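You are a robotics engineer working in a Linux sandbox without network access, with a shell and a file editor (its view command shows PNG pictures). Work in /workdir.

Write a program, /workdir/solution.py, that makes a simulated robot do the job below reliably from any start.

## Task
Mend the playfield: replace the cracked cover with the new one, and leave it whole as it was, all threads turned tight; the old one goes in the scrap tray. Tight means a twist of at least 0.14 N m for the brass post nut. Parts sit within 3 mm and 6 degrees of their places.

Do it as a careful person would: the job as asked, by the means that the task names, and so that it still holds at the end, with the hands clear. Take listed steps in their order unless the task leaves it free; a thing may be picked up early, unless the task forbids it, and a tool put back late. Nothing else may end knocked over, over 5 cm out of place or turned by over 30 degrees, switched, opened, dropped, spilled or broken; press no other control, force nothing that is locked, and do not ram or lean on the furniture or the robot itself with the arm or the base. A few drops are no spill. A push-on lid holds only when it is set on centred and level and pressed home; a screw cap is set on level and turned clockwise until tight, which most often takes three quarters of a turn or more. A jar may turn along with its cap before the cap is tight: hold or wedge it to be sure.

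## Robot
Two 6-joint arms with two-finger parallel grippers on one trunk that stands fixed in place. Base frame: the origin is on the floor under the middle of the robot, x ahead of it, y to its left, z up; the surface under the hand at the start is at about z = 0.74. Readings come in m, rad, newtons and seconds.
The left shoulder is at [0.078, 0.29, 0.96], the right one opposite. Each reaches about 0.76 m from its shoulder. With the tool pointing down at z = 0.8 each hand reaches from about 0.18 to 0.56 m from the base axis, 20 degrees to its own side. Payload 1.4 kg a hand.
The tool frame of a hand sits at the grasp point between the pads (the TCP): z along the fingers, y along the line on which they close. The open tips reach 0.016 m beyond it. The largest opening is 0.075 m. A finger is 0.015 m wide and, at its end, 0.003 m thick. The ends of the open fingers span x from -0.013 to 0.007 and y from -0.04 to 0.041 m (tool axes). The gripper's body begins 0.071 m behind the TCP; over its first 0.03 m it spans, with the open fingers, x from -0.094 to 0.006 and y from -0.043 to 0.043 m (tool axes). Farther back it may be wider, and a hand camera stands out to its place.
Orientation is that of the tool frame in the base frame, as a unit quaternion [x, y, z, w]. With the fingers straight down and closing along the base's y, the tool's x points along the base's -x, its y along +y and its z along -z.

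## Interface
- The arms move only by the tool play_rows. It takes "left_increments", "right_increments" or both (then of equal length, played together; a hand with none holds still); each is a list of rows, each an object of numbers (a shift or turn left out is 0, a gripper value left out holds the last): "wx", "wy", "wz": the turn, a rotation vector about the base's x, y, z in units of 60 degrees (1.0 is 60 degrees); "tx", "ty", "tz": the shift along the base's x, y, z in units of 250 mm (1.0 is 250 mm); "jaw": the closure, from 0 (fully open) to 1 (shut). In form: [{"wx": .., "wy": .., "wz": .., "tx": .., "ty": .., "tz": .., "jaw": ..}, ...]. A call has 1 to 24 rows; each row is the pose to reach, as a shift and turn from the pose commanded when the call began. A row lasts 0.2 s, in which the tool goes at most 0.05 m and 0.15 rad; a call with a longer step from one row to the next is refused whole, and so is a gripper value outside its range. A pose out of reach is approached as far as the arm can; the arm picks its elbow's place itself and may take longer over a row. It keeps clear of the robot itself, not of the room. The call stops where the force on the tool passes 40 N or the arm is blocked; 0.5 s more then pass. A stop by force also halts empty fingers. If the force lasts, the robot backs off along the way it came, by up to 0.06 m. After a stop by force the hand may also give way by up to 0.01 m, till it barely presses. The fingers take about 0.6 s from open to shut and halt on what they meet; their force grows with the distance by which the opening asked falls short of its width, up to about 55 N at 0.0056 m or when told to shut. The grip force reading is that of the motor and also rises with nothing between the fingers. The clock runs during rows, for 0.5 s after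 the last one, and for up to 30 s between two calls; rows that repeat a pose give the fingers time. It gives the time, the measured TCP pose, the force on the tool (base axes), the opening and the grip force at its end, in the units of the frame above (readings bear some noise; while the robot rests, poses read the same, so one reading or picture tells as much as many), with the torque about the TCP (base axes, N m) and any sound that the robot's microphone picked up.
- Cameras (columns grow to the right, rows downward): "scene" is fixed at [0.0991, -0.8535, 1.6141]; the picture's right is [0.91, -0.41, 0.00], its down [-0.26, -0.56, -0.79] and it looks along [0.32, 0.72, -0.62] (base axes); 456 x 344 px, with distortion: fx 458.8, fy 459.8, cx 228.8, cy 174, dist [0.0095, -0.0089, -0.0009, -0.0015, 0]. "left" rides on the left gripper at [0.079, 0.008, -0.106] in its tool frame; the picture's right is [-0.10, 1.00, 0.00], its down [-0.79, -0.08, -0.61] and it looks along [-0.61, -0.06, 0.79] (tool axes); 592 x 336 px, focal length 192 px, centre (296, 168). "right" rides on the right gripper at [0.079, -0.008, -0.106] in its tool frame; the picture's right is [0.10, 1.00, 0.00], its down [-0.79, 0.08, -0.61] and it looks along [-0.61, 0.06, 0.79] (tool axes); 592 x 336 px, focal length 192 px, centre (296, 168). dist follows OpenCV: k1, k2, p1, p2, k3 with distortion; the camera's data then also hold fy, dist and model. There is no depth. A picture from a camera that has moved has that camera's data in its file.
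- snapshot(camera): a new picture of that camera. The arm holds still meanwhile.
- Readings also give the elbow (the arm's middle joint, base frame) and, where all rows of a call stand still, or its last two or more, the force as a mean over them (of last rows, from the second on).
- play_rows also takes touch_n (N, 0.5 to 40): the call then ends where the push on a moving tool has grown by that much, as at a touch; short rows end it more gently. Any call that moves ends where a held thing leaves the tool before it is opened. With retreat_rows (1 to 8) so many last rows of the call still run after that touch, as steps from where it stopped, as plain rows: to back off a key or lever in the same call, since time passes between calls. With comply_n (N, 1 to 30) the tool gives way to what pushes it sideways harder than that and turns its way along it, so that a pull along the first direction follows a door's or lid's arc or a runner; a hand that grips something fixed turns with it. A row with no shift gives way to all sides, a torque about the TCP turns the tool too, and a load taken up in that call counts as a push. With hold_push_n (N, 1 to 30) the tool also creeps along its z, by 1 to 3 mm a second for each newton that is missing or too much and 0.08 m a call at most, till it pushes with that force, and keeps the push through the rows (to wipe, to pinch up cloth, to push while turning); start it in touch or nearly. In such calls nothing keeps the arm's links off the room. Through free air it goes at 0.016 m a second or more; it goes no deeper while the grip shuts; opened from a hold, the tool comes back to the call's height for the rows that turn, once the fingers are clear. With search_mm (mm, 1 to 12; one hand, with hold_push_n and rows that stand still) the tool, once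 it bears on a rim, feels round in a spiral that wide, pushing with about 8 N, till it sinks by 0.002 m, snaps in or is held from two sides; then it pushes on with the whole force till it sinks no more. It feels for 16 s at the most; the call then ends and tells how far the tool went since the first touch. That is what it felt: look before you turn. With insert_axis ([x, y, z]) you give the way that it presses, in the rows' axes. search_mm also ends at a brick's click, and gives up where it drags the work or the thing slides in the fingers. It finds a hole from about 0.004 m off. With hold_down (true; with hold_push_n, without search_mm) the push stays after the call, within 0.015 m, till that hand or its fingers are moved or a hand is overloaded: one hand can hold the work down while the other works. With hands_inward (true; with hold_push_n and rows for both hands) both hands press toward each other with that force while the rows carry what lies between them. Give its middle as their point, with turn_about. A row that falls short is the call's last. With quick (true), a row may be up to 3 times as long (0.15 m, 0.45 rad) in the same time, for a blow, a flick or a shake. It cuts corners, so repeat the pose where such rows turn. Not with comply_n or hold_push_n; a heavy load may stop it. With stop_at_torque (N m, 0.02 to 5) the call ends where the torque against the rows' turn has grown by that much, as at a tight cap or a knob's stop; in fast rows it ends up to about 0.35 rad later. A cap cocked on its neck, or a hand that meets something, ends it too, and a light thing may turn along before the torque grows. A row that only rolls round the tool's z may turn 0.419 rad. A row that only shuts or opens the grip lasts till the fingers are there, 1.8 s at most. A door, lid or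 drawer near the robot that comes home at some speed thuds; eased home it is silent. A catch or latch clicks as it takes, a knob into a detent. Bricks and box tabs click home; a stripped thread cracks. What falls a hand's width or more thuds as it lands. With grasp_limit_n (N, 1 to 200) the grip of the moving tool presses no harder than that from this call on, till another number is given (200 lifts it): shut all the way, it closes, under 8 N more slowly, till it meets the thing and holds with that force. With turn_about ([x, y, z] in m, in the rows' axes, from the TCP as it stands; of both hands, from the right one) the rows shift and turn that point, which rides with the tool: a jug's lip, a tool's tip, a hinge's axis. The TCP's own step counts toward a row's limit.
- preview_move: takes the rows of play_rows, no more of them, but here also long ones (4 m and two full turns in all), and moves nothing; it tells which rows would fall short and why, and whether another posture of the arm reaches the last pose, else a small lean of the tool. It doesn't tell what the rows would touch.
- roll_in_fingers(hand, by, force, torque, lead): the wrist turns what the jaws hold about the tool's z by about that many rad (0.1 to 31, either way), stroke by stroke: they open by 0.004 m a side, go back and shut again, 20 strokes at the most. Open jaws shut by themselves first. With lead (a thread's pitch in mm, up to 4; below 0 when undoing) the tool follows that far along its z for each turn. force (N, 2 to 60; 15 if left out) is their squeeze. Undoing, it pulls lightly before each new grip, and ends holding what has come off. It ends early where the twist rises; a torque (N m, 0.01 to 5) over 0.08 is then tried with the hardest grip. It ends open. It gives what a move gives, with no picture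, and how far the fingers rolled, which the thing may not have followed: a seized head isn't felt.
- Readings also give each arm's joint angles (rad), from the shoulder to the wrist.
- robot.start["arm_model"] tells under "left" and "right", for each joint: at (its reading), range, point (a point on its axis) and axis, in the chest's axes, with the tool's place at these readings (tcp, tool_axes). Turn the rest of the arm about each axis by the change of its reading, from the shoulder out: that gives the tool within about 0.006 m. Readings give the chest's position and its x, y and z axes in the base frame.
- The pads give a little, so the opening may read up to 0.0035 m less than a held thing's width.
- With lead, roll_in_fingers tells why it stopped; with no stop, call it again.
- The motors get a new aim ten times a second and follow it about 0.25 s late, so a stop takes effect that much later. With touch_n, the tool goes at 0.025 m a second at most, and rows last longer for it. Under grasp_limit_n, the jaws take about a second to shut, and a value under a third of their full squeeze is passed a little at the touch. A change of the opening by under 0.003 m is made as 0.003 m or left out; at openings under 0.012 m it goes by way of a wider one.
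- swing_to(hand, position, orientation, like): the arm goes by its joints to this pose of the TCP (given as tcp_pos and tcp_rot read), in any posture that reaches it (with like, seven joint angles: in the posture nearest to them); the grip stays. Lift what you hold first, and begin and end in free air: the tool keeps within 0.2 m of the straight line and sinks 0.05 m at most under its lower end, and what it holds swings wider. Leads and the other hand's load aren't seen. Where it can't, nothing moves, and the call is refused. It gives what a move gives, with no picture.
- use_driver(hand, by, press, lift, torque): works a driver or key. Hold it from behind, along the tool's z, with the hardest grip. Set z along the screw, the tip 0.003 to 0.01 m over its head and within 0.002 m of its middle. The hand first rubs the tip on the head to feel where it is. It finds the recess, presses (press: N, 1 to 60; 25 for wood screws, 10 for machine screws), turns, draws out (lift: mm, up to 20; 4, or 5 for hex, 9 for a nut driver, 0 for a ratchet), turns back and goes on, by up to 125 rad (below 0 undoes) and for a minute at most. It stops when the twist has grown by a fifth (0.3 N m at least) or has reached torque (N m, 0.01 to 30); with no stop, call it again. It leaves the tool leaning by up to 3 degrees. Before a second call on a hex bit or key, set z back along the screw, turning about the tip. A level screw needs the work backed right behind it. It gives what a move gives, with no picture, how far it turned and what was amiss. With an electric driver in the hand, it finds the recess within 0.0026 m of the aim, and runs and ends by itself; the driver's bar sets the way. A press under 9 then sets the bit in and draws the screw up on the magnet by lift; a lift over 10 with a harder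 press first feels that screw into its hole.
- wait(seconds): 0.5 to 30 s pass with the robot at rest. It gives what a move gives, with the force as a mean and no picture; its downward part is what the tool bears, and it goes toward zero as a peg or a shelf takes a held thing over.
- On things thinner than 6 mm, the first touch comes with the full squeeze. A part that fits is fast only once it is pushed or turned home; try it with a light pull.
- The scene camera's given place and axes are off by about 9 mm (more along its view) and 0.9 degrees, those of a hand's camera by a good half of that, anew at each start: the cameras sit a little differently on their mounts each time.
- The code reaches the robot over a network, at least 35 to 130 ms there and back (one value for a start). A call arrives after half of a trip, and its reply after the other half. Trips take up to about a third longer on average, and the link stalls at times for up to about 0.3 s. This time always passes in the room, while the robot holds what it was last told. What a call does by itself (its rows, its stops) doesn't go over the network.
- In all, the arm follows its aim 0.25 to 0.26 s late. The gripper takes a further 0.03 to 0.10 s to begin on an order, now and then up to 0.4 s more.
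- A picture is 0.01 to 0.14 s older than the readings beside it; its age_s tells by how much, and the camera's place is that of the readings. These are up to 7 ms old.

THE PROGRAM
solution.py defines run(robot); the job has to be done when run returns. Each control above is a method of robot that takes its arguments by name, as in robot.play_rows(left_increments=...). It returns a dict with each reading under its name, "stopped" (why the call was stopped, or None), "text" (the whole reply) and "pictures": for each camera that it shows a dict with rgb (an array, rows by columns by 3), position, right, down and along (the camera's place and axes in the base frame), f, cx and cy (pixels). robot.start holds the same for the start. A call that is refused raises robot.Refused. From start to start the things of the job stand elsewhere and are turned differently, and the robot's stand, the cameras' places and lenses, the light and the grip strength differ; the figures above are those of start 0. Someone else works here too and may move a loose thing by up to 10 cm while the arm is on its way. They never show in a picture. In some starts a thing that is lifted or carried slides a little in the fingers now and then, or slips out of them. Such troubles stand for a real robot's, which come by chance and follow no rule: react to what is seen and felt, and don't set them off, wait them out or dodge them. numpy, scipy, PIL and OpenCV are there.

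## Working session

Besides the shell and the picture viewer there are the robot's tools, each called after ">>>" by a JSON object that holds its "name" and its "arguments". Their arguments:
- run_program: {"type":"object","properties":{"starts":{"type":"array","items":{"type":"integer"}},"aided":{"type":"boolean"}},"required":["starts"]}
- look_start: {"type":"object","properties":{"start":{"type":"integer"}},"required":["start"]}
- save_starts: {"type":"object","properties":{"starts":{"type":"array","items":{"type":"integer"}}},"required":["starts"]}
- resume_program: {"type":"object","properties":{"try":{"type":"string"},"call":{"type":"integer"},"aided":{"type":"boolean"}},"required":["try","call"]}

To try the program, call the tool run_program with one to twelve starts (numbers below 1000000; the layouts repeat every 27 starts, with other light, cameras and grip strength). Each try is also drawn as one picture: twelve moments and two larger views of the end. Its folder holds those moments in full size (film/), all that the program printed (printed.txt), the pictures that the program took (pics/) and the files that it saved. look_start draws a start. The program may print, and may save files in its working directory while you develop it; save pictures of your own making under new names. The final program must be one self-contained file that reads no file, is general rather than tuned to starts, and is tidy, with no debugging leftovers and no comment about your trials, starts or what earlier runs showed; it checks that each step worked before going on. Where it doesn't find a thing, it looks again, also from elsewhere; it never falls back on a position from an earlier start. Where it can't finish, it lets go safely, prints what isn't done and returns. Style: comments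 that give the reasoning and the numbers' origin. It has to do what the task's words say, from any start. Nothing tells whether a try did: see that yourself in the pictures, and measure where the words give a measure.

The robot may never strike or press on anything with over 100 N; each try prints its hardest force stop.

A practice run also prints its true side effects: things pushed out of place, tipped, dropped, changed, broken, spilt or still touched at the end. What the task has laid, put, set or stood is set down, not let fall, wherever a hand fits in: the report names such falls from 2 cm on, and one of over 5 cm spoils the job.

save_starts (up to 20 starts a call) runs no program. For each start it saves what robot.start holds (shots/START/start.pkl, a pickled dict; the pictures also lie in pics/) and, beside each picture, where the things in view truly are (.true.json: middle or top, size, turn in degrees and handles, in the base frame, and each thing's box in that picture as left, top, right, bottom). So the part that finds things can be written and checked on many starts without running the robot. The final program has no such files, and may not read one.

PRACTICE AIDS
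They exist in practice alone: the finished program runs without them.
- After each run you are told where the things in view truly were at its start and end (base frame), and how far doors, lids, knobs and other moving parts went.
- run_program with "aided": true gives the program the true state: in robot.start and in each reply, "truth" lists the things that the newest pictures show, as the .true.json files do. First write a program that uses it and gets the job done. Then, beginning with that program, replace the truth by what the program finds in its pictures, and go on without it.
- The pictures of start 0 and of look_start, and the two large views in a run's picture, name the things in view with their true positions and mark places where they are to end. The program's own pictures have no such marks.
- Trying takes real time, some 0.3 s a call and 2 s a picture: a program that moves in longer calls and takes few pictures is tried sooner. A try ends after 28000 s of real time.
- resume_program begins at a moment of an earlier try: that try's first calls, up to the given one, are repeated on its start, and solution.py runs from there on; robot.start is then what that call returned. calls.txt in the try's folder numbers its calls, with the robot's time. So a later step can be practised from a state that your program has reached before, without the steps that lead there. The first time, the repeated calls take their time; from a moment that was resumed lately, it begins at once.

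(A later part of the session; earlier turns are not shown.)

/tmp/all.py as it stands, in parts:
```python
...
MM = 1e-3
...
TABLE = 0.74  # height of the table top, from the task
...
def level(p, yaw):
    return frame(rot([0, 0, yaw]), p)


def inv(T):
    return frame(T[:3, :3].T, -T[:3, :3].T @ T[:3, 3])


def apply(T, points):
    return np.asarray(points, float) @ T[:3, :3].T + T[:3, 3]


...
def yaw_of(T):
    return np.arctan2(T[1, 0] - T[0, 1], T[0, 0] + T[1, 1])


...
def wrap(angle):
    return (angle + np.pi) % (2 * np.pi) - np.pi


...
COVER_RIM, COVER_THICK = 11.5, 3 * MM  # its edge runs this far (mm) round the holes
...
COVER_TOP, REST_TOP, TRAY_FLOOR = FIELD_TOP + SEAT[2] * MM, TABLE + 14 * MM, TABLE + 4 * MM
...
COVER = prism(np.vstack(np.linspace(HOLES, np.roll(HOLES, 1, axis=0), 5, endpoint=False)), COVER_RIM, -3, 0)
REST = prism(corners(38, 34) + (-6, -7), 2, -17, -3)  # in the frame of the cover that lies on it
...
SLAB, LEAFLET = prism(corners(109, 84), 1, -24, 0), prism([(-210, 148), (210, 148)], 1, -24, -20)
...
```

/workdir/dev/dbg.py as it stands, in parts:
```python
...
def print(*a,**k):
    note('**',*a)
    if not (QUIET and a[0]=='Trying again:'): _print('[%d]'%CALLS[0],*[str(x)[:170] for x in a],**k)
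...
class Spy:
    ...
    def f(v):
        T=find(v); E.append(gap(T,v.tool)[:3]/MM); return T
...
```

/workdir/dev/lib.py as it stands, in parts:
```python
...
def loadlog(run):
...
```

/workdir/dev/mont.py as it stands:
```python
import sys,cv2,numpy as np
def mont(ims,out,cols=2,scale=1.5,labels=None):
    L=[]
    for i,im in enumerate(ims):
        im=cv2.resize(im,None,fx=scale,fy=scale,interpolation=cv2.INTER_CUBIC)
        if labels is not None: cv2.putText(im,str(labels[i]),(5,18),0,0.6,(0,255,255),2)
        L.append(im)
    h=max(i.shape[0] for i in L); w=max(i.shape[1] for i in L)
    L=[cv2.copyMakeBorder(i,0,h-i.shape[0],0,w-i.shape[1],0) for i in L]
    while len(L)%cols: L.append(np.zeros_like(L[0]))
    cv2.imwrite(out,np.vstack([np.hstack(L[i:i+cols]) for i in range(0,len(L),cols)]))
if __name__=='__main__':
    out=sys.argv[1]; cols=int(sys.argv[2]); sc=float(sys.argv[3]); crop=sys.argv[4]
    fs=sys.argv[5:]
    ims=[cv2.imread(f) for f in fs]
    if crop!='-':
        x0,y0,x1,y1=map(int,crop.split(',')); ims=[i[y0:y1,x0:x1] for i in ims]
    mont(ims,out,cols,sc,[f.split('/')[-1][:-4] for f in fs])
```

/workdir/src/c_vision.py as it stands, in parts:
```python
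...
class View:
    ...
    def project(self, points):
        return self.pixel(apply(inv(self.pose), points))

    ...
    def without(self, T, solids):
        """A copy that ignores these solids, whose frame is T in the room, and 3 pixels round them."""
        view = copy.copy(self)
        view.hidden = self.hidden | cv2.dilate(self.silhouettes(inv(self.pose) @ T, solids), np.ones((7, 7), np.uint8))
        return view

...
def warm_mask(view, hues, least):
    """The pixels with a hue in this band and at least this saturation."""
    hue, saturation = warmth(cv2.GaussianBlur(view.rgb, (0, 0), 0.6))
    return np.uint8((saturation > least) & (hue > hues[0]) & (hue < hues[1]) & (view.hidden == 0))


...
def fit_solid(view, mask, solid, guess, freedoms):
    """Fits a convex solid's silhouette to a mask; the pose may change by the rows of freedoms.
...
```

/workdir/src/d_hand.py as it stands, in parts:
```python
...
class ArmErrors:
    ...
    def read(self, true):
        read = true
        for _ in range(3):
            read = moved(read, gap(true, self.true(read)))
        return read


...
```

```bash
cd /workdir; sed -n 341,680p src/f_job.py; cat dev/dbg.py dev/main.py dev/e18.py
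```

```text
    def nut_on_stud(self, post, wrench, *headings):
        """The nut's rise, with the hand above it at the last heading; or None, once it has been found elsewhere."""
        self.use(self.left)
        self.seen.setdefault(post, frame(None, wrench.foot))
        rise = wrench.look_over(*headings)
        if rise is None and norm(apply(self.find_nut(post), HEAD)[:2] - wrench.foot[:2]) < 6 * MM:
            self.use(self.left)
            return wrench.look_over(*headings) or THREAD / 2
        return rise

    def take_nut_off(self, post):
        if self.hand.held is None:
            wrench = self.wrench(post)
            rise = self.nut_on_stud(post, wrench, wrench.left, wrench.right)
            if rise is None:
                return self.ready_nut(post)
            wrench.undo(np.clip(rise, 0, THREAD))
            self.parked.add(post)
        self.park_nut(post)
        return post in self.parked and find_bore(self.hand.look(), apply(self.seen[post], BORE), 0.01) is not None

    def gauge_nut(self, wrench):
        """Rests the held nut on the cover, 28 mm from the stud toward the middle.

        One picture cannot tell how deep the nut sits in the fingers, but with its height known it can.
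        """
        hand = self.hand
        foot = wrench.foot + 0.028 * unit(apply(self.seat, np.r_[HOLES.mean(0), 0] * MM) - wrench.foot)
        heading = np.interp(self.attempt % 3, (-0.3, 3), (wrench.left, wrench.right))
        self.lower(moved(wrench.pose(heading, 0), foot - wrench.foot), foot[2] - 4 * MM)
        view = hand.look(learn=False)
        bore = find_bore(view, foot + BORE, 0.01)
        if bore is None:
            raise Failed("the nut does not show in the fingers")
        hand.held = inv(view.tool) @ frame(None, bore - BORE)

    def start_nut(self, wrench):
        """Sets the held nut on the stud and turns it till the thread has caught.

        The stud's taper leads it in from 3 mm off; if it misses, it stays up on the tip.
        """
        hand, above = self.hand, STUD_HEIGHT + 5 * MM
        for _ in range(3):
            self.gauge_nut(wrench)
            self.carry(wrench.pose(wrench.left, above))
            hand.approach(lambda view: wrench.pose(wrench.left, above), (), 1.2 * MM)
            hand.nudge((THREAD - 3 * MM - above) * UP, 3 * MM, rest=1)
            if wrench.rise_of_held() < (THREAD + STUD_HEIGHT) / 2 and wrench.catches():
                return True
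        return False

    def put_nut_on(self, post):
        wrench = self.wrench(post)
        if self.hand.held is not None:
            self.park_nut(post)
        rise = self.nut_on_stud(post, wrench, wrench.right, wrench.left)
        if rise is None:
            if not self.ready_nut(post):
                return False
            self.take_nut(post, [self.left], [wrench.lean])
            caught = self.start_nut(wrench)
        else:
            wrench.straddle(wrench.left, THREAD - 3 * MM)
            caught = wrench.catches()
            if not caught:
                self.hand.held, self.hand.shape = inv(wrench.pose(0, 0)) @ frame(None, wrench.foot), NUT
        if not caught:
            raise Failed("a nut's thread does not catch")
        wrench.run_down()
        rise = wrench.look_over(wrench.right, wrench.left)
        if rise is not None and rise > THREAD / 2:
            wrench.look_over(wrench.left, wrench.right)
            wrench.undo(rise)
            raise Failed("a nut sticks on its thread")
        wrench.tighten()
        self.seen.pop(post)
        return True

    def retighten(self, post):
        """Two nuts clamp one cover, so tightening the second can leave the first slack: both are gone over again."""
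        wrench = self.wrench(post)
        if self.hand.held is not None or wrench.look_over(wrench.right, wrench.left) is None:
            return self.put_nut_on(post)
        wrench.tighten()
        return True

    # -- covers

    def find_tray(self, near):
        for view, _ in self.lookouts(near):
            tray = self.tray_in(view)
            if tray is not None:
                self.seen["tray"] = tray
                return self.room.put("tray", tray, TRAY_WALLS)
        raise Failed("the scrap tray was not found")

    def tray_in(self, view):
        return find_tray(self.hand.past_load(view), self.seen.get("tray", level(self.spot(200, 0), yaw_of(self.field))))

    def find_cover(self, outline, near, kinds=()):
        """Pose of a cover that lies level on something or, having slipped, face down or propped up.

        kinds: (outline, plane) for further ways in which it may look.
        """
        ways = [(np.eye(3), z + COVER_THICK) for z in (TABLE, REST_TOP, FIELD_TOP, COVER_TOP - COVER_THICK)]
        ways += [(FACE_DOWN[:3, :3], z) for z in (TABLE, FIELD_TOP)]
        ways += [(rot(0.45 * rot(k * np.pi / 3 * UP)[0]), FIELD_TOP) for k in range(6)]
        for view, place in self.lookouts(near):
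            planes = [(outline, frame(R, [*place[:2], z])) for R, z in ways]
            _, cover = best_match((count, pose) for kind in [*kinds, *planes] for count, pose in locate(view, *kind, 0.14, 1.4 * MM, 40)
                                  if self.within(pose[:3, 3]) and apply(pose, COVER)[:, 2].min() > TABLE - 0.012
                                  and looks_new(view, pose) == (outline is NEW_COVER))
            if cover is not None:
                return cover
        raise Failed("a cover was not found")

    def find_new_cover(self, near):
        """Also notes its rest, which lies hidden under it at first; once the cover is off, all of the rest is in the way."""
        cover = self.seen["new"] = self.find_cover(NEW_COVER, near)
        self.room.put("cover", cover, [COVER])
        resting = abs(cover[2, 3] - REST_TOP - COVER_THICK) < 5 * MM and tilt_of(cover) < 0.08
        if resting:
            self.seen.setdefault("rest", level([*cover[:2, 3], REST_TOP + COVER_THICK], yaw_of(cover)))
        if "rest" in self.seen:
            self.room.put("rest", self.seen["rest"], RAILS if resting else [REST])

    def cover_grips(self, cover):
        """(cost, tool pose) for the ways to take a cover by its edges, with the jaws along it or, if it is tilted, level.

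        The tips reach 5.5 mm below its underside, or just press on the ground; with under 3 mm they can ride up over it.
        """
        for point, heading, cost in COVER_GRIPS:
            middle, across = apply(cover, np.r_[point, -1.5] * MM), cover[:3, :3] @ rot(heading * UP)[:, 1]
            slope = np.arcsin(across[2])
            for roll, lean in itertools.product((slope, 0) if abs(slope) > 0.1 else (slope,), COVER_LEANS):
                depth = 7 * MM + 0.024 * abs(slope - roll)
                grip = (level(middle, np.arctan2(-across[0], across[1])) @ frame(rot([roll, 0, 0]))
                        @ grip_pose((tip_depth(lean) - depth) * UP, 0, lean))
                tips = [finger[finger[:, 2].argmin()] for finger in np.split(apply(grip, finger_points(COVER_OPENING)), 2)]
                lift = max(0, *(self.room.ground(tip, ["slab"]) - 2 * MM - tip[2] for tip in tips))
                if lift < 7.5 * MM:
                    yield cost + abs(lean - LEANS[0]) + 0.5 * abs(roll), raised(grip, lift)

    def cover_plan(self, cover, places):
        """(hand, tool pose) for taking a cover so that the hand can also lay it at one of these poses, or None."""
        def options():
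            for (cost, grip), hand in itertools.product(self.cover_grips(cover), self.hands):
                merit = self.merit(hand, grip, COVER_OPENING)
                if merit > 0:
                    merit = min(merit, max((self.merit(hand, place @ inv(cover) @ grip, LET_GO) for place in places), default=0))
                yield merit, cost + self.repeats(grip) + 0.1 * (hand is not self.hand), hand, grip
        return best(options())

    def stages(self, places):
        """Poses on the free table from which a hand can take a cover to one of these poses."""
        poses = [level(self.spot(*place) + COVER_THICK * UP, yaw_of(self.field) + turn) for place in BENCHES for turn in (0, 1, -1)]
        poses = [pose @ FACE_DOWN if places[0][2, 2] < 0 else pose for pose in poses]
        return [pose for pose in poses if self.room.distance(apply(pose, COVER)) > 0.016 and self.cover_plan(pose, places)]

    def drag_cover(self, cover):
        """Draws a cover 6 cm toward the most room, with the shut fingers' tips pressed 4 mm (8 N) into its face."""
        middle, edges = apply(cover, np.r_[HOLES.mean(0), 0] * MM), apply(raised(cover, 9 * MM), COVER[len(COVER) // 2:])

        def options():
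            for hand, way in itertools.product(self.hands, np.arange(12) * np.pi / 6):
                shift = 0.06 * rot(way * UP)[:, 0]
                free = np.mean([min(self.room.distance(edges + part * shift), 0.012) for part in (0.25, 0.5, 1)])
                for cost, heading, lean in self.stances(hand, middle, LEANS[::2]):
                    grip = grip_pose(middle + (tip_depth(lean) - 4 * MM) * UP, heading, lean)
                    yield min(self.merit(hand, T, 0) for T in (grip, moved(grip, shift))), cost - 300 * free, hand, grip, shift
        plan = best(options())
        if plan:
            hand, grip, shift = plan
            self.use(hand).travel(raised(grip, 0.035), CLEAR, 0)
            hand.approach(lambda view: grip, (0.014, 0), 4 * MM)
            hand.nudge(shift, 6 * MM, rest=1, touch_n=20)
            hand.nudge(0.015 * UP)

    def take_cover(self, name, outline, places):
        """Picks a cover up in a grip that serves for one of these poses, or else for a stage on the way."""
        cover, looks = self.seen[name], itertools.count()

        def follow(view):
            found = refit(view, outline, self.seen[name])
            if found is None or norm(gap(found, self.seen[name])[:3]) > 0.012:
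                if next(looks) == 0 and cover is not self.seat:  # from closer up the fingers may hide too much of it
                    raise Failed("a cover is not where it was")
            elif cover is not self.seat:
                self.seen[name] = found
                next(looks)
            return self.seen[name] @ inv(cover) @ grip
        self.other_nuts(None)
        plan = self.cover_plan(cover, places) or self.cover_plan(cover, self.stages(places))
        if plan is None:
            self.drag_cover(cover)
            raise Failed("the fingers did not fit round a cover")
        hand, grip = plan
        self.tried.append(grip)
        self.use(hand).travel(raised(grip, 0.04), CLEAR, COVER_OPENING)
        hand.approach(follow, (0.014, 0), 2.5 * MM)
        hand.jaws(0, grasp_limit_n=20)
        if not 0.025 < hand.opening() < 0.058:
            raise Failed("the fingers missed a cover")
        hand.held, hand.shape = inv(grip) @ cover, COVER
        hand.nudge(0.018 * UP, 4 * MM)
        self.see_held(outline, hand.look())

    def aim_cover(self, name, places):
        """The tool pose that lays the held cover at one of these poses. If there is none
        in this grip, the cover is laid on the table, to be taken anew."""
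        def choose(places):  # the grip was planned with a margin, some of which may be used up
            poses = [place @ inv(hand.held) for place in places]
            return best((self.merit(hand, pose, LET_GO) + 0.25, 0, pose) for pose in poses)
        hand = self.hand
        plan = choose(places)
        if plan:
            return plan[0]
        plan = choose(self.stages(places))
        if plan is None:
            raise Failed("no place was found for a cover")
        self.seen[name] = self.lower(plan[0], TABLE)
        hand.release(LET_GO)
        return None

    def see_held(self, outline, view):
        """Notes how the cover now sits in the fingers."""
        cover = refit(view, outline, view.tool @ self.hand.held, (5 * MM, 0.15))
        if cover is not None:
            self.hand.held = inv(view.tool) @ cover
        return cover is not None

    def beds(self):
        """The old cover's poses as it is let go in the tray; 6 mm off the middle sideways centres the fingers."""
        way_up = FACE_DOWN if self.seen["old"][2, 2] < 0 else np.eye(4)
        return [self.seen["tray"] @ level([0, 0, COVER_THICK + 7.5 * MM], yaw) @ way_up @ frame(None, [6 * MM, along, 0])
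                for yaw in (0, np.pi) for along in (0, 7 * MM, -7 * MM)]

    def scrap_old_cover(self):
        if self.hand.held is None:
            self.find_tray(self.seen["tray"][:3, 3])
            cover = self.find_cover(OLD_COVER, self.seen["old"][:3, 3], [(SCRAPPED_COVER, raised(self.seen["tray"], COVER_THICK))])
            if np.all(np.abs(apply(inv(self.seen["tray"]) @ cover, COVER)) < [0.06, 0.09, 0.014]):
                return True
            self.seen["old"] = self.seat if self.seated(cover, 2) else cover
            self.take_cover("old", OLD_COVER, self.beds())
        hand, target = self.hand, self.aim_cover("old", self.beds())
        if target is None:
            return False
        self.carry(raised(target, 0.04))
        view = hand.look()
        cover, tray, before = target @ hand.held, self.tray_in(view), self.seen["tray"]
        self.see_held(OLD_COVER, view)
        if tray is None or norm(gap(tray, before)[:3]) > 0.012:
            self.find_tray(before[:3, 3])
            if norm(gap(self.seen["tray"], before)[:3]) > 0.012:
                return False
        # The tips stay just off the floor, so as not to drag the tray; the cover is let go some 7 mm above it.
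        self.seen["old"] = self.lower(moved(target, gap(cover, target @ hand.held)[:3]), TRAY_FLOOR + 2 * MM)
        hand.release(LET_GO)
        return False

    def seated(self, cover, slack=1):
        """With a slack of 1, well within the 3 mm and 6 degrees that the task allows."""
        error = gap(cover, self.seat) / slack
        return norm(error[:2]) < 2.5 * MM and abs(error[2]) < 2.2 * MM and norm(error[3:]) < np.radians(2.5)

    def fit_new_cover(self):
        if self.hand.held is None:
            self.find_new_cover(self.seen["new"][:3, 3])
            if self.seated(self.seen["new"]):
                return True
            if self.seen["new"][2, 2] < 0:
                raise Failed("the new cover lies face down")
            self.room.put("cover", self.seen["new"], [])
            self.take_cover("new", NEW_COVER, [self.seat])
        if self.aim_cover("new", [self.seat]) is None:
            return False
        hand, above = self.hand, STUD_HEIGHT + COVER_THICK + 4 * MM

        def over_studs(view):
            if not self.see_held(NEW_COVER, view):
                raise Failed("the new cover does not show in the fingers")
            return raised(self.seat, above) @ inv(hand.held)
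        self.carry(raised(self.seat, above + 3 * MM) @ inv(hand.held))
        hand.approach(over_studs, (), 0.9 * MM)
        hand.nudge(-(above + 1.5 * MM) * UP, 3 * MM, rest=1)
        view = hand.look(learn=False)
        over_studs(view)
        self.seen["new"] = view.tool @ hand.held
        if self.seen["new"][2, 3] > COVER_TOP + 5 * MM:
            raise Failed("the new cover does not go over the studs")
        hand.release(LET_GO)
        return False

    # -- the whole

    def achieve(self, step, thing=None):
        """Runs a step, which handles this thing, till it tells that it is done or has failed ten times."""
        self.attempt, self.tried, troubled = 0, [], False
        for _ in range(24):
            try:
                if troubled:
                    self.recover(thing)
                troubled = False
                if step():
                    return True
            except Failed as trouble:
                print("Trying again:", trouble)
                self.attempt, troubled = self.attempt + 1, True
                if self.attempt == 10:
                    break
        return False


def work(robot):
    job = Job(robot)
    steps = [("find the playfield", job.survey), ("find the tray and the new cover", job.find_parts),
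             ("take off the near nut", lambda: job.take_nut_off(NEAR), NEAR),
             ("take off the far nut", lambda: job.take_nut_off(FAR), FAR),
             ("scrap the old cover", job.scrap_old_cover, "old"), ("fit the new cover", job.fit_new_cover, "new"),
             ("put on the far nut", lambda: job.put_nut_on(FAR), FAR),
             ("put on the near nut", lambda: job.put_nut_on(NEAR), NEAR),
             ("tighten the far nut again", lambda: job.retighten(FAR), FAR),
             ("tighten the near nut again", lambda: job.retighten(NEAR), NEAR)]
    for k, (_, *step) in enumerate(steps):
        if not job.achieve(*step):
            print("Not done:", ", ".join(name for name, *_ in steps[k:]))
            break
    job.achieve(job.withdraw)




import pickle, time, traceback
np.set_printoptions(precision=1, suppress=True, linewidth=170)
LOG=[]; TAG=['']; CALLS=[0,0]; TRACE=[]; JOB=[None]
def fmt(x):
    if isinstance(x,(float,np.floating)): return '%.3f'%x
    return str(x)
def note(*a): TRACE.append('[%d t%.0f] '%tuple(CALLS)+' '.join(map(fmt,a)))
_print=print
def print(*a,**k):
    note('**',*a)
    if not (QUIET and a[0]=='Trying again:'): _print('[%d]'%CALLS[0],*[str(x)[:170] for x in a],**k)
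QUIET=False
_look=Hand.look
def _l(self,learn=True):
    v=_look(self,learn)
    LOG.append(dict(lag=gap(self.reading(),self.aim),learn=learn,side=self.side,t=self.reply['time'],rgb=cv2.imencode('.png',v.rgb.astype(np.uint8))[1],pose=v.pose,tool=v.tool,read=v.read,mount=self.mount,field=self.field,w=self.opening(),truth=getattr(self.robot,'truth',None),held=self.held,shape=self.shape,cam=dict(f=v.focal[0],fy=v.focal[1],cx=v.centre[0]+.5,cy=v.centre[1]+.5),call=CALLS[0],n=v.fix.count if v.fix else 0,tag=TAG[0],seen=dict(JOB[0].seen)))
    if not v.fix: note('  (no anchor)')
    return v
Hand.look=_l
def dump():
    pickle.dump(LOG,open('log.pkl','wb')); open('trace.txt','w').write('\n'.join(TRACE)+'\n'); pickle.dump(STATES,open('states.pkl','wb'))
class Spy:
    def __init__(s,r): s._r=r; s.start=r.start; s.Refused=r.Refused; s.truth=r.start.get('truth'); s.stale=False
    def __getattr__(s,n):
        f=getattr(s._r,n)
        def g(**k):
            r=f(**k); CALLS[0]+=1; CALLS[1]=r.get('time',CALLS[1])
            if r.get('stopped') or 'out of reach' in r['text'] or 'sound' in r['text']: note('!!',n,[l[5:220] for l in r['text'].split('\n') if not l.startswith(('left_','right_','time','chest')) and 'joints allow' not in l])
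            if r.get('truth'): s.truth=r['truth']
            if n=='snapshot': s.stale=False
            if 'truth' in r: s.stale=not r['truth']
            return r
        return g
def infield(T): return (apply(inv(JOB[0].field),T[:3,3] if np.ndim(T)==2 else T)/MM).round(0)
def show(r):
    if isinstance(r,np.ndarray) and r.shape==(4,4): return '%s tilt %.0f'%(infield(r),np.degrees(tilt_of(r)))
    if isinstance(r,float): return '%.1fmm'%(r*1e3)
    return r if isinstance(r,(bool,np.bool_,type(None))) else ''
def trace(cls,*names,enter=False):
    for n in names:
        def mk(f,n):
            def g(self,*a,**k):
                if enter: TAG[0]=n; note('>>',n,*[x for x in a if isinstance(x,(int,str))])
                r=f(self,*a,**k)
                if not enter: note('  ',n,show(r))
                return r
            return g
        setattr(cls,n,mk(getattr(cls,n),n))
def after(cls,n,fn):
    f=getattr(cls,n)
    def g(self,*a,**k):
        r=f(self,*a,**k); fn(self,r,*a); return r
    setattr(cls,n,g)
trace(Job,'survey','find_parts','take_nut_off','scrap_old_cover','fit_new_cover','put_nut_on','retighten',enter=True)
trace(Job,'find_nut','ready_nut','lower')
def tnuts(job):
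    T=job.robot.truth or []
    oc=[t for t in T if t['name']=='cracked cover']
    if not hasattr(job,'W') and oc: job.W=job.seat@inv(level([*oc[0]['centre'][:2],.796],np.radians(oc[0]['yaw'])))
    if not hasattr(job,'W'): return []
    if job.robot.stale: return 'stale'
    return [(infield(apply(job.W,t['centre'])).tolist(),round(t['tilt'])) for t in T if t['name']=='brass post nut' and job.within(apply(job.W,t['centre']))]
after(Job,'find_parts',lambda s,r,*a: tnuts(s))
after(Job,'nut_signs',lambda s,r,*a: note('   signs',[infield(x).tolist() for x in r],'true',tnuts(s)))
SC=[]
_bm=best_match
def best_match(m):
    r=_bm(m); SC.append(r[0]); return r
after(Job,'inspect',lambda s,r,*a: note('   inspect',infield(a[1]),'->',r is not None and (infield(apply(r,HEAD)).tolist(),round(np.degrees(tilt_of(r)))),'score %.0f'%SC[-1],'true',tnuts(s)))
after(Job,'park_nut',lambda s,r,*a: note('   park_nut',show(s.seen[a[0]]),'lean %.0f'%np.degrees(np.arccos(-s.hand.pose()[2,2]))))
trace(Wrench,'look_over','catches','rise_of_held')
after(Job,'gauge_nut',lambda s,r,*a: note('   gauge',s.hand.held[:3,3]/MM))
after(Job,'__init__',lambda s,r,*a: JOB.__setitem__(0,s))
after(Wrench,'__init__',lambda s,r,*a: note('   wrench',np.degrees([s.lean,s.right,s.left])))
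after(Wrench,'drag',lambda s,r,*a: note('   drag',r[0],'w',s.hand.opening()))
after(Hand,'calibrate',lambda s,r,*a: note('   calibrate',r,gap(s.mount,s.given_mount)[:3]/MM))
after(Job,'take_nut',lambda s,r,*a: note('   take_nut',s.hand.side,'lean %.0f'%np.degrees(np.arccos(-s.hand.pose()[2,2])),'rights %.0f'%np.degrees(righting_lean(s.hand.held)),'held',s.hand.held[:3,3]/MM,'w',s.hand.opening()))
after(Job,'take_cover',lambda s,r,*a: note('   take_cover',s.hand.side,'lean %.0f'%np.degrees(np.arccos(-s.hand.pose()[2,2])),'held',s.hand.held[:3,3]/MM,'w',s.hand.opening()))
after(Job,'tray_in',lambda s,r,*a: note('   tray',r is not None and (infield(r),round(np.degrees(yaw_of(inv(s.field)@r)))%180)))
after(Job,'see_held',lambda s,r,*a: note('   held',r,s.hand.held[:3,3]/MM,np.degrees(rotvec(s.hand.held[:3,:3]))))
_ap=Hand.approach
def _a(s,find,h,tol):
    E=[]
    def f(v):
        T=find(v); E.append(gap(T,v.tool)[:3]/MM); return T
    try: return _ap(s,f,h,tol)
    finally: note('   approach',*E)
Hand.approach=_a
_cu=Wrench.comes_up
PULLS=[]
def _c(s):
    z=s.hand.reading()[2,3]; r=_cu(s); PULLS.append(round(float(s.hand.reading()[2,3]-z)*1e3,1))
    if r or TAG[0]=='put_nut_on': note('   pulls',len(PULLS),PULLS[-4:],max(PULLS[:-1],default=0)); PULLS.clear()
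    return r
Wrench.comes_up=_c
STATES={}
def pack(job):
    hs=[({k:v for k,v in h.__dict__.items() if k not in ('robot','linkage','errors')},dict(h.linkage.__dict__),{k:v for k,v in h.errors.__dict__.items() if k!='linkage'}) for h in job.hands]
    for h in hs: h[0]['reply']={k:v for k,v in h[0]['reply'].items() if k not in('pictures','truth','arm_model')}
    return pickle.dumps(dict(hands=hs,hand=job.hands.index(job.hand),rest={k:v for k,v in job.__dict__.items() if k not in('robot','hands','left','right','hand','room')},hulls={k:[h.points for h in v] for k,v in job.room.hulls.items()},call=CALLS[0]))
def unpack(blob,robot):
    S=pickle.loads(blob); job=Job.__new__(Job); job.robot=robot; hs=[]
    for a,b,c in S['hands']:
        h=Hand.__new__(Hand); h.__dict__.update(a); h.robot=robot; h.linkage=Linkage.__new__(Linkage); h.linkage.__dict__.update(b)
        h.errors=ArmErrors(h.linkage); h.errors.__dict__.update(c); hs.append(h)
    job.hands=job.left,job.right=tuple(hs); job.hand=hs[S['hand']]; job.__dict__.update(S['rest']); job.room=Room()
    for k,v in S['hulls'].items(): job.room.put(k,np.eye(4),v)
    JOB[0]=job; CALLS[0]=S['call']; return job
_ach=Job.achieve
def _ac(s,step,thing=None):
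    def st():
        STATES[CALLS[0]]=pack(s); return step()
    return _ach(s,st,thing)
Job.achieve=_ac
def run(robot):
    try: work(Spy(robot))
    except Exception: _print(traceback.format_exc()[-600:])
    dump()
# repeated injected drops of the new cover on its way from the rest to the seat
RNG=[None]; _move=Hand.move
class Done(Exception): pass
def drop(job):
    far=RNG[0].uniform(.045,.085)
    def move(self,*poses,**k):
        Hand.move=_move; poses=[p for p in poses if norm(gap(p,poses[0])[:2])<far]
        _move(self,*poses,step=.015,rest=0); note('DROP',infield(self.pose()@self.held))
        self.play([self.aim]*2,self.opening()+.010); self.jaws(0); self.jaws(0)
    Hand.move=move
    job.carry(raised(job.seat,.02)@inv(job.hand.held))
def tcov(job): return [(infield(apply(job.W,t['centre'])).astype(int).tolist(),round(t['tilt'])) for t in job.robot.truth or [] if t['name']=='new cover']
def exp(robot):
    job=Job(robot); job.survey(); job.find_parts(); nom=job.seen['rest']; out=[]
    RNG[0]=np.random.default_rng(int(robot.start['left_tcp_pos'][0]*1e5))
    def take():
        if job.hand.held is None:
            job.find_new_cover(job.seen['new'][:3,3])
            if job.seen['new'][2,2]<0: raise Done
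            job.room.put('cover',job.seen['new'],[]); job.take_cover('new',NEW_COVER,[job.seat])
        return job.aim_cover('new',[job.seat]) is not None
    try:
        for k in range(5):
            if not job.achieve(take,'new'): out.append('FAIL'); break
            try: drop(job)
            except Failed: job.recover('new')
            job.hand.look(); out.append(tcov(job))
            if not job.achieve(take,'new'): out.append('FAIL'); break
            out.append(job.attempt)
            h=job.hand; T=nom@inv(h.held)
            try:
                job.carry(raised(T,.018)); v=h.look(); h.nudge(gap(raised(T,.001),v.tool),4*MM,rest=1,touch_n=10); h.release(LET_GO); job.seen['new']=nom
            except Failed: job.recover('new'); out.append('real')
    except Done: out.append('DOWN')
    print(infield(nom).astype(int).tolist(),str(out).replace(' ','').replace('[(','').replace(')]',''))
def run(robot):
    try: exp(Spy(robot))
    except Exception: _print(traceback.format_exc()[-350:])
    dump()
QUIET=True
```

```bash
cd /workdir; ls runs | tail -5; ls runs/032* | head -20; cat dev/show.py dev/lib.py dev/tr.sh dev/tc3.sh dev/sub.py
```

```text
032_start330
032_start331
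032_start334
032_start336
032_start337
runs/032_start324:
calls.txt
film
film.png
log.pkl
pics
printed.txt
solution.py
states.pkl
trace.txt

runs/032_start325:
calls.txt
film
film.png
log.pkl
pics
printed.txt
solution.py
states.pkl
# usage: show.py run cols scale crop call...   (looks nearest to these calls; a:b = range)
exec(open('/workdir/dev/lib.py').read())
L=pickle.load(open(glob.glob(f'/workdir/runs/{sys.argv[1]}/log.pkl')[0],'rb'))
sel=[]
for a in sys.argv[5:]:
    if ':' in a: lo,hi=map(int,a.split(':')); sel+=[l for l in L if lo<=l['call']<=hi]
    else: sel.append(min(L,key=lambda l:abs(l['call']-int(a))))
ims=[(cv2.imdecode(l['rgb'],1) if l['rgb'].ndim<3 else l['rgb'])[...,::-1].copy() for l in sel]
if sys.argv[4]!='-':
    x0,y0,x1,y1=map(int,sys.argv[4].split(',')); ims=[i[y0:y1,x0:x1] for i in ims]
mont(ims,'/workdir/v/a.png',int(sys.argv[2]),float(sys.argv[3]),[l['call'] for l in sel])
import glob,pickle,json,sys
import numpy as np
exec(''.join(open(f).read() for f in sorted(glob.glob('/workdir/src/[a-y]_*.py'))))
np.set_printoptions(precision=1, suppress=True, linewidth=170)
sys.path.insert(0,'/workdir/dev')
from mont import mont
def start(n): return pickle.load(open(f'/workdir/shots/{n}/start.pkl','rb'))
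def truth(n):
    out={}
    for c in ('scene','left','right'):
        for t in json.load(open(f'/workdir/shots/{n}/pics/000_{c}.true.json'))['things']:
            if 'centre' in t: out.setdefault(t['name'],t)
    return out
def tpose(t,z): return level([*t['centre'][:2],z],np.radians(t['yaw']))
def tfield(n): return tpose(truth(n)['cracked cover'],.796)@frame(None,-SEAT*MM)
def loadlog(run):
    L=pickle.load(open(f'/workdir/runs/{run}/log.pkl','rb')); n=int(run.split('start')[1].split('_')[0])
    F=tfield(n%27)
    if F is None:
        t=[t for t in L[0]['truth'] if t['name']=='cracked cover'][0]; F=tpose(t,.796)@frame(None,-SEAT*MM)
    for l in L:
        if l['rgb'].ndim<3: l['rgb']=cv2.imdecode(l['rgb'],1)
        v=View.__new__(View); v.rgb=l['rgb'].astype(np.float32); v.pose=l['pose']; v.tool=l['tool']; v.read=l['read']
        pic=l.get('cam') or start(n)['pictures'][l['side']]
        v.focal=np.array([pic['f'],pic.get('fy',pic['f'])]); v.centre=np.array([pic['cx'],pic['cy']])-.5
        v.hidden=np.zeros(v.rgb.shape[:2],np.uint8); l['view']=v.without(v.tool,gripper_solids(l['w']))
        l['W']=W=l['field']@inv(F)
        l['nuts']=[(apply(W,t['centre']),t['tilt'],t['yaw']) for t in l['truth'] or [] if t['name']=='brass post nut']
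    return L
#!/bin/bash
# tr.sh run from to
grep -v "approach\|no anchor\|wrench\|lower\|>>\|ready_nut\|find_nut" runs/$1/trace.txt | awk -F'[][ ]' -v a=$2 -v b=$3 '$2>=a && $2<=b' | sed 's/, (\[-5[23].0, 60.0, 39.0\], 0)//; s/(\[-5[23].0, 60.0, 39.0\], 0), //; s/\.0\([],]\)/\1/g; s/ t[0-9]*\] */] /; s/Trying again: //' | cut -c1-150
#!/bin/bash
grep -v "no anchor\|>>\|calibrate\|tray\|held \(True\|False\)" runs/$1/trace.txt | awk -F'[][ ]' -v a=$2 -v b=$3 '$2>=a && $2<=b' | sed 's/ t[0-9]*\] */] /; s/Trying again: //; s/approach.*\(\[[^[]*\]\)$/ap \1/; s/  */ /g' | cut -c1-100 | tr '\n' ';'; echo
def sub(p,*pairs):
    p='/workdir/'+p; s=open(p).read()
    for a,b in pairs:
        assert s.count(a)==1,(p,a,s.count(a))
        s=s.replace(a,b)
    open(p,'w').write(s)
def between(p,a,b,new):
    p='/workdir/'+p; s=open(p).read(); i=s.index(a); j=s.index(b,i) if b else len(s)
    open(p,'w').write(s[:i]+new+s[j:])
```

```bash
cd /workdir; for s in 324 330 331; do echo "== $s"; dev/tc3.sh 032_start$s 0 400 | cut -c1-2600; done
```

```text
== 324
[14] ap [-0.4 -0.7 -0.6];[17] take_cover left lean 10 held [-3.6 -9.1 8.7] w 0.044;[18] DROP [-156. -53. 24.];[33] ap [ 0.3 0. -4. ];[35] ** the fingers did not fit round a cover;[44] !! play_rows ["ed in row 3 (left hand): the force on the tool changed by as much as was asked; ;[47] ap [ 0. -0.2 -8.7];[47] ** the left hand does not get to its place;[56] !! play_rows ["ed in row 3 (left hand): the force on the tool changed by as much as was asked; ;[59] ap [ -0.5 -0.2 -12.8];[59] ** the left hand does not get to its place;[71] ap [-1.2 -0.1 -5.1];[72] ** the fingers missed a cover;[84] ap [-0.3 0.8 -4.2];[87] take_cover left lean 31 held [ 1.9 -9. 15.7] w 0.042;[99] !! play_rows ["ed in row 3 (left hand): the force on the tool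 changed by as much as was asked; ;[102] ap [-0.3 0.1 -5.2];[105] take_cover left lean 15 held [-2.7 -9.5 14. ] w 0.044;[106] DROP [-156. -52. 24.];[113] ** [-195, -68, -7] [[-124,-47,-22],5,4,[-155,-49,21],1,'DOWN'];
== 330
[14] ap [-0.6 -1.4 -0.7];[17] take_cover left lean 10 held [-3.8 -9.3 8.3] w 0.044;[18] DROP [-147. -21. 29.];[33] ap [ 0.2 0.7 -5.4];[35] ** the fingers did not fit round a cover;[47] ap [-1.4 0.1 -2.7];[50] take_cover left lean 21 held [-1.5 -9.1 15.5] w 0.043;[65] ap [-0.4 -0.8 -4.8];[68] take_cover left lean 10 held [ -2.5 -10.1 12. ] w 0.044;[69] DROP [-145. -21. 24.];[81] !! play_rows ["ed in row 3 (left hand): the force on the tool changed by as much as was asked; ;[84] ap [ 0.2 -1.2 -14.7];[84] ** the left hand does not get to its place;[93] !! play_rows ["ed in row 2 (left hand): the force on the tool changed by as much as was asked; ;[96] ap [ 0.7 -0.5 -15.5];[96] ** the left hand does not get to its place;[108] ap [-0.1 -0. -2.4];[111] take_cover left lean 19 held [16.2 -9.2 9.1] w 0.037;[123] !! play_rows ["ed in row 3 (left hand): the force on the tool changed by as much as was asked;;[126] ap [-0.5 -0.5 -5. ];[129] take_cover left lean 10 held [-2.7 -9.7 13.1] w 0.044;[130] DROP [-146. -22. 27.];[147] ap [ 1.9 -4.1 -2.1];[150] take_cover left lean 20 held [14.6 -9.1 9.7] w 0.038;[165] ap [-0.1 0.2 -5.1];[168] take_cover left lean 10 held [-3.1 -9.7 12.4] w 0.044;[169] DROP [-172. -26. 17.];[181] !! play_rows ["ed in row 3 (left hand): the force on the tool changed by as much as was asked;;[184] ap [ 0.8 -0.2 -8.4];[184] ** the left hand does not get to its place;[193] !! play_rows ["ed in row 3 (left hand): the force on the tool changed by as much as was asked;;[196] ap [-0.6 -2.2 -9.3];[196] ** the left hand does not get to its place;[205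] !! play_rows ["ed in row 2 (left hand): the force on the tool changed by as much as was asked;;[208] ap [ -0.5 -1.2 -16. ];[208] ** the left hand does not get to its place;[217] !! play_rows ["ed in row 2 (left hand): the force on the tool changed by as much as was asked;;[220] ap [ -1.3 -1.4 -14.8];[220] ** the left hand does not get to its place;[230] ap [-1. 0.5 -1.4];[233] take_cover left lean 20 held [16.8 -9.2 8.8] w 0.037;[248] ap [ 0.1 -0.6 -5. ];[251] take_cover left lean 10 held [ -3.6 -10.1 12. ] w 0.044;[252] DROP [-180. -28. 15.];[259] ** the fingers did not fit round a cover;[263] ** the fingers did not fit round a cover;[267] ** the fingers did not fit round a cover;[271] ** the fingers did not fit round a cover;[275] ** the fingers did not fit round a cover;[279] ** the fingers did not fit round a cover;[283] ** the fingers did not fit round a cover;[287] ** the fingers did not fit round a cover;[291] ** the fingers did not fit round a cover;[295] ** the fingers did not fit round a cover;
== 331
[14] ap [ 0.7 -0.4 1. ];[17] take_cover left lean 15 held [-3. -9.1 8.3] w 0.044;[18] DROP [-127. -61. 31.];[30] !! play_rows ["ed in row 3 (left hand): the force on the tool changed by as much as was asked; ;[33] ap [-0.3 0.4 -6. ];[35] ** the fingers did not fit round a cover;[47] ap [-1.3 -0.9 -3.8];[50] take_cover left lean 24 held [ 0.8 -8.2 15.6] w 0.042;[51] !! play_rows ['ed in row 6 (left hand): the held thing left the tool; the commanded pose is now;[60] !! play_rows ["ed in row 2 (left hand): the force on the tool changed by as much as was asked; ;[63] ap [ -0.1 -0.6 -13.9];[63] ** the left hand does not get to its place;[75] ap [-0.5 -0. -2.8];[78] take_cover left lean 21 held [-1.6 -9. 15.7] w 0.043;[79] DROP [-116. -35. 22.];[91] !! play_rows ["ed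 in row 3 (left hand): the force on the tool changed by as much as was asked; ;[94] ap [-0.6 -0.2 -5.9];[96] ** the fingers did not fit round a cover;[110] ap [ 0.1 0.6 -2.2];[113] take_cover left lean 10 held [-19.8 -12.3 17.2] w 0.049;[125] !! play_rows ["ed in row 3 (left hand): the force on the tool changed by as much as was asked;;[128] ap [-1.2 0.2 -5.1];[131] take_cover left lean 19 held [-0.8 -9.3 14.3] w 0.043;[132] DROP [-126. -57. 28.];[144] !! play_rows ["ed in row 2 (left hand): the force on the tool changed by as much as was asked;;[147] ap [ 2.8 -0.2 -6.4];[149] ** the fingers did not fit round a cover;[163] ap [ 0.7 -1. -2. ];[166] take_cover left lean 10 held [-3.5 -9.1 14.4] w 0.044;[178] !! play_rows ["ed in row 3 (left hand): the force on the tool changed by as much as was asked;;[181] ap [ 0. -0.7 -4.8];[184] take_cover left lean 15 held [-2.4 -9.8 13.9] w 0.044;[185] DROP [-144. -74. 22.];[192] ** the fingers did not fit round a cover;[196] ** the fingers did not fit round a cover;[200] ** the fingers did not fit round a cover;[204] ** the fingers did not fit round a cover;[208] ** the fingers did not fit round a cover;[212] ** the fingers did not fit round a cover;[216] ** the fingers did not fit round a cover;[220] ** the fingers did not fit round a cover;[224] ** the fingers did not fit round a cover;[228] ** the fingers did not fit round a cover;[228] ** [-180, -96, -7] [[-126,-61,-18],22,1,'real',[-128,-42,-23],0,1,[-133,-64,-23],0,1,[-142,-68;
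```

```bash
cd /workdir; python3 - <<'E'
exec(open('/workdir/dev/lib.py').read())
ims=[];lab=[]
for run,calls in (('032_start324',(21,50,109,113)),('032_start330',(172,255,263)),('032_start331',(188,196))):
    L=pickle.load(open(f'runs/{run}/log.pkl','rb'))
    for c in calls:
        l=min(L,key=lambda l:abs(l['call']-c)); ims.append(cv2.imdecode(l['rgb'],1)[...,::-1].copy()); lab.append(f"{run[-3:]} {l['call']}")
mont(ims,'/workdir/v/a.png',3,1.0,lab)
E
```

```text
(no output)
```

View /workdir/v/a.png

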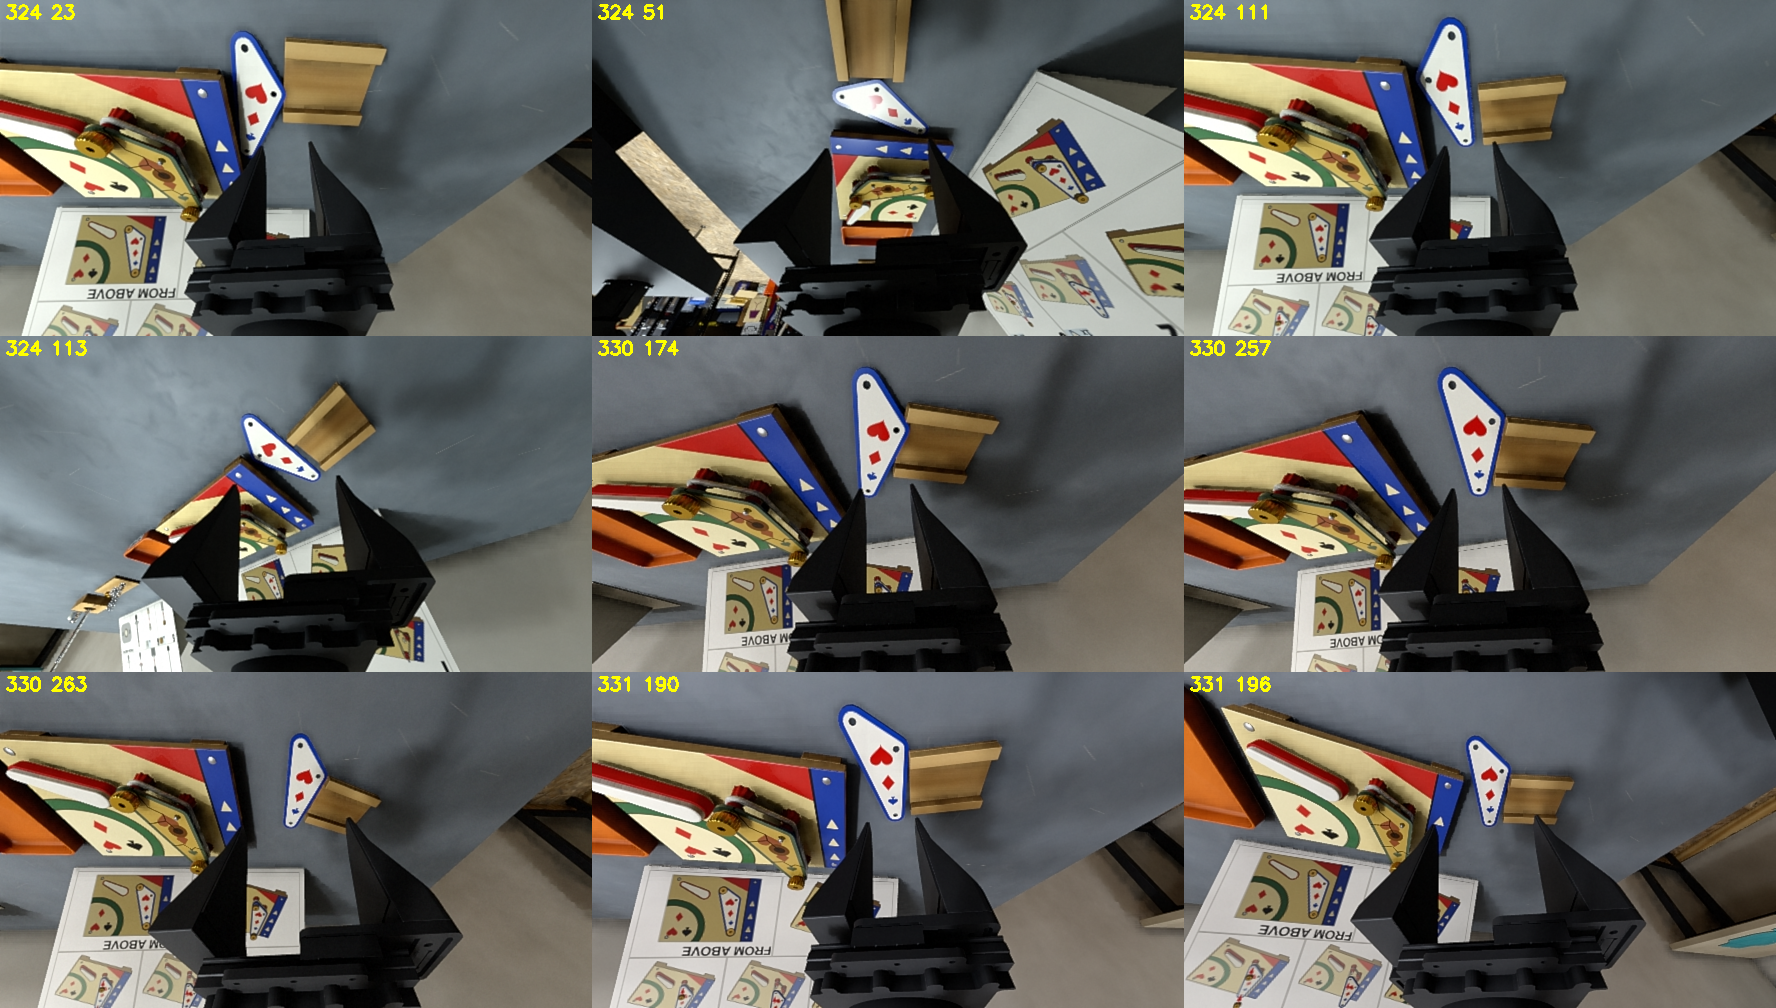

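```bash
cd /workdir; cat > dev/t26.py <<'E'
exec(open('/workdir/dev/lib.py').read())
for run in sys.argv[1:]:
    L=loadlog(run); last=None; out=[]
    names={t['name'] for l in L for t in l['truth'] or []}
    if run==sys.argv[1]: print(names)
    for l in L:
        t=[t for t in l['truth'] or [] if 'rest' in t['name']]
        if t:
            p=(apply(inv(l['field'])@l['W'],t[0]['centre'])/MM)[:2].round().astype(int).tolist()+[round(t[0]['yaw'])]
            if last is None or np.abs(np.subtract(p,last)).max()>1: out.append(f"{l['call']}:{p}"); last=p
    print(run,' '.join(out).replace(', ',','))
E
python3 dev/t26.py $(cd runs; ls -d 032*)
```

```text
{'shooter rod', 'brass shooter collar', 'long shooter spring', 'cover rest', 'scrap tray', 'new cover', 'scrap', 'cracked cover', 'short barrel spring', 'brass post nut', 'spring peg block', 'playfield leaflet'}
032_start324 3:[-202,-75,-79] 39:[-218,-39,-75] 51:[-221,-38,-73] 63:[-225,-37,-72] 76:[-213,-40,-64] 105:[-210,-39,-63]
032_start325 3:[-220,65,-48] 39:[-226,57,-49] 51:[-232,60,-50]
032_start327 3:[-220,33,-66] 121:[-223,32,-68]
032_start330 3:[-224,-40,-101] 39:[-235,-10,-100] 68:[-232,-10,-102] 88:[-237,-10,-102] 100:[-241,-10,-102] 106:[-243,-9,-101] 129:[-237,-10,-100] 168:[-235,-11,-100] 188:[-239,-8,-100] 200:[-242,-5,-98] 212:[-247,-4,-98] 224:[-250,-1,-98] 251:[-248,-2,-98]
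032_start331 3:[-186,-104,-71] 39:[-215,-78,-63] 50:[-217,-80,-63] 67:[-221,-80,-61] 131:[-216,-78,-61] 184:[-214,-78,-62]
032_start334 3:[-226,26,-56] 39:[-228,23,-59] 118:[-228,25,-58] 153:[-230,25,-58]
032_start336 3:[-217,-3,-75] 271:[-219,-2,-76]
032_start337 3:[-212,29,-62] 39:[-236,67,-60] 50:[-227,68,-61] 55:[-229,68,-62]
```

```bash
cd /workdir; cat > dev/t27.py <<'E'
exec(open('/workdir/dev/lib.py').read())
import time
PLANAR=np.diag([0.02, 0.02, 0, 0, 0, 0.3])[[0, 1, 5]]
ims=[]
for run in sys.argv[1:]:
    L=loadlog(run); out=[]; first=None; n=0
    for l in L:
        t=[t for t in l['truth'] or [] if 'rest' in t['name']]
        if not t or 'rest' not in l['seen'] or l['held'] is not None or l['call']<20 or l['tool'][2,3]<TABLE+.11 or l['w']<.07: continue
        n+=1
        if n>7: break
        true=l['W']@level([*t[0]['centre'][:2],REST_TOP+COVER_THICK],np.radians(t[0]['yaw']))
        g=l['seen']['rest']; v=l['view'].without(l['field'],[SLAB]).without(l['seen']['new'],[COVER])
        v=l['view'].without(l['field'],[SLAB])
        m=warm_mask(v,(0.3,0.8),0.3)
        s,p=fit_solid(v,m,REST,g,PLANAR)
        s,p=fit_solid(v,m,REST,p,PLANAR)
        e=(apply(p,[-6*MM,-7*MM,0])-true[:3,3])[:2]/MM
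        out.append('%d:%.2f(%.0f,%.0f,%.0f)'%(l['call'],s,*e,np.degrees(wrap(yaw_of(p)-yaw_of(true)))))
        if n==2:
            im=l['rgb'].copy(); im[m>0]//=2
            cv2.polylines(im,[cv2.convexHull(v.project(apply(p,REST)).astype(np.int32))],True,(0,255,0))
            ims.append(im[...,::-1].copy())
    print(run[-3:],*out)
mont(ims,'/workdir/v/a.png',3,0.8)
E
python3 dev/t27.py $(cd runs; ls -d 032*)
```

```text
324 25:1.00(-1,1,1) 39:0.98(-1,-1,0) 51:1.00(-1,4,-0) 63:1.00(-1,-0,1) 76:1.00(0,-1,0) 94:0.50(2,2,3) 113:1.00(-2,7,-6)
325 25:1.00(-1,1,1) 39:1.00(-0,-0,-0) 51:1.00(-3,2,1) 67:0.48(-3,3,3) 84:1.00(-2,0,-1) 102:0.50(-3,3,1) 119:1.00(-1,0,0)
327 25:0.98(-2,1,-1) 43:0.35(0,4,5) 60:1.00(-1,0,0) 74:0.99(-1,-1,1) 90:0.35(0,4,5) 107:1.00(-2,1,-0) 121:0.98(-1,-2,1)
330 25:1.00(-0,-1,0) 39:0.96(-1,-1,0) 57:0.49(8,20,69) 76:1.00(-1,-2,-0) 88:0.99(-1,-2,1) 100:1.00(-1,3,-0) 118:0.63(3,14,86)
331 25:0.99(0,-0,1) 39:0.90(-1,-0,2) 55:0.98(-1,1,-1) 67:0.93(-1,-0,-0) 86:1.00(-0,-2,-1) 100:0.98(-0,-2,-0) 120:0.63(-3,15,66)
334 25:0.98(-2,1,-0) 39:0.92(-2,2,1) 57:0.38(-4,4,1) 74:0.97(-2,2,-2) 92:0.39(-4,4,0) 109:1.00(-2,2,0) 125:0.38(-3,4,1)
336 25:1.00(-0,-1,0) 39:0.99(-0,-2,1) 53:1.00(-1,3,-0) 71:0.32(3,3,5) 88:1.00(-0,-1,-0) 102:0.99(0,-2,1) 120:0.33(2,4,5)
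337 25:0.99(-2,2,-1) 39:0.96(-2,1,-2) 55:0.96(-1,3,-1) 57:0.97(-2,3,-0) 59:0.91(-0,0,3) 61:1.00(-3,8,-8) 64:0.33(-7,28,-50)
```

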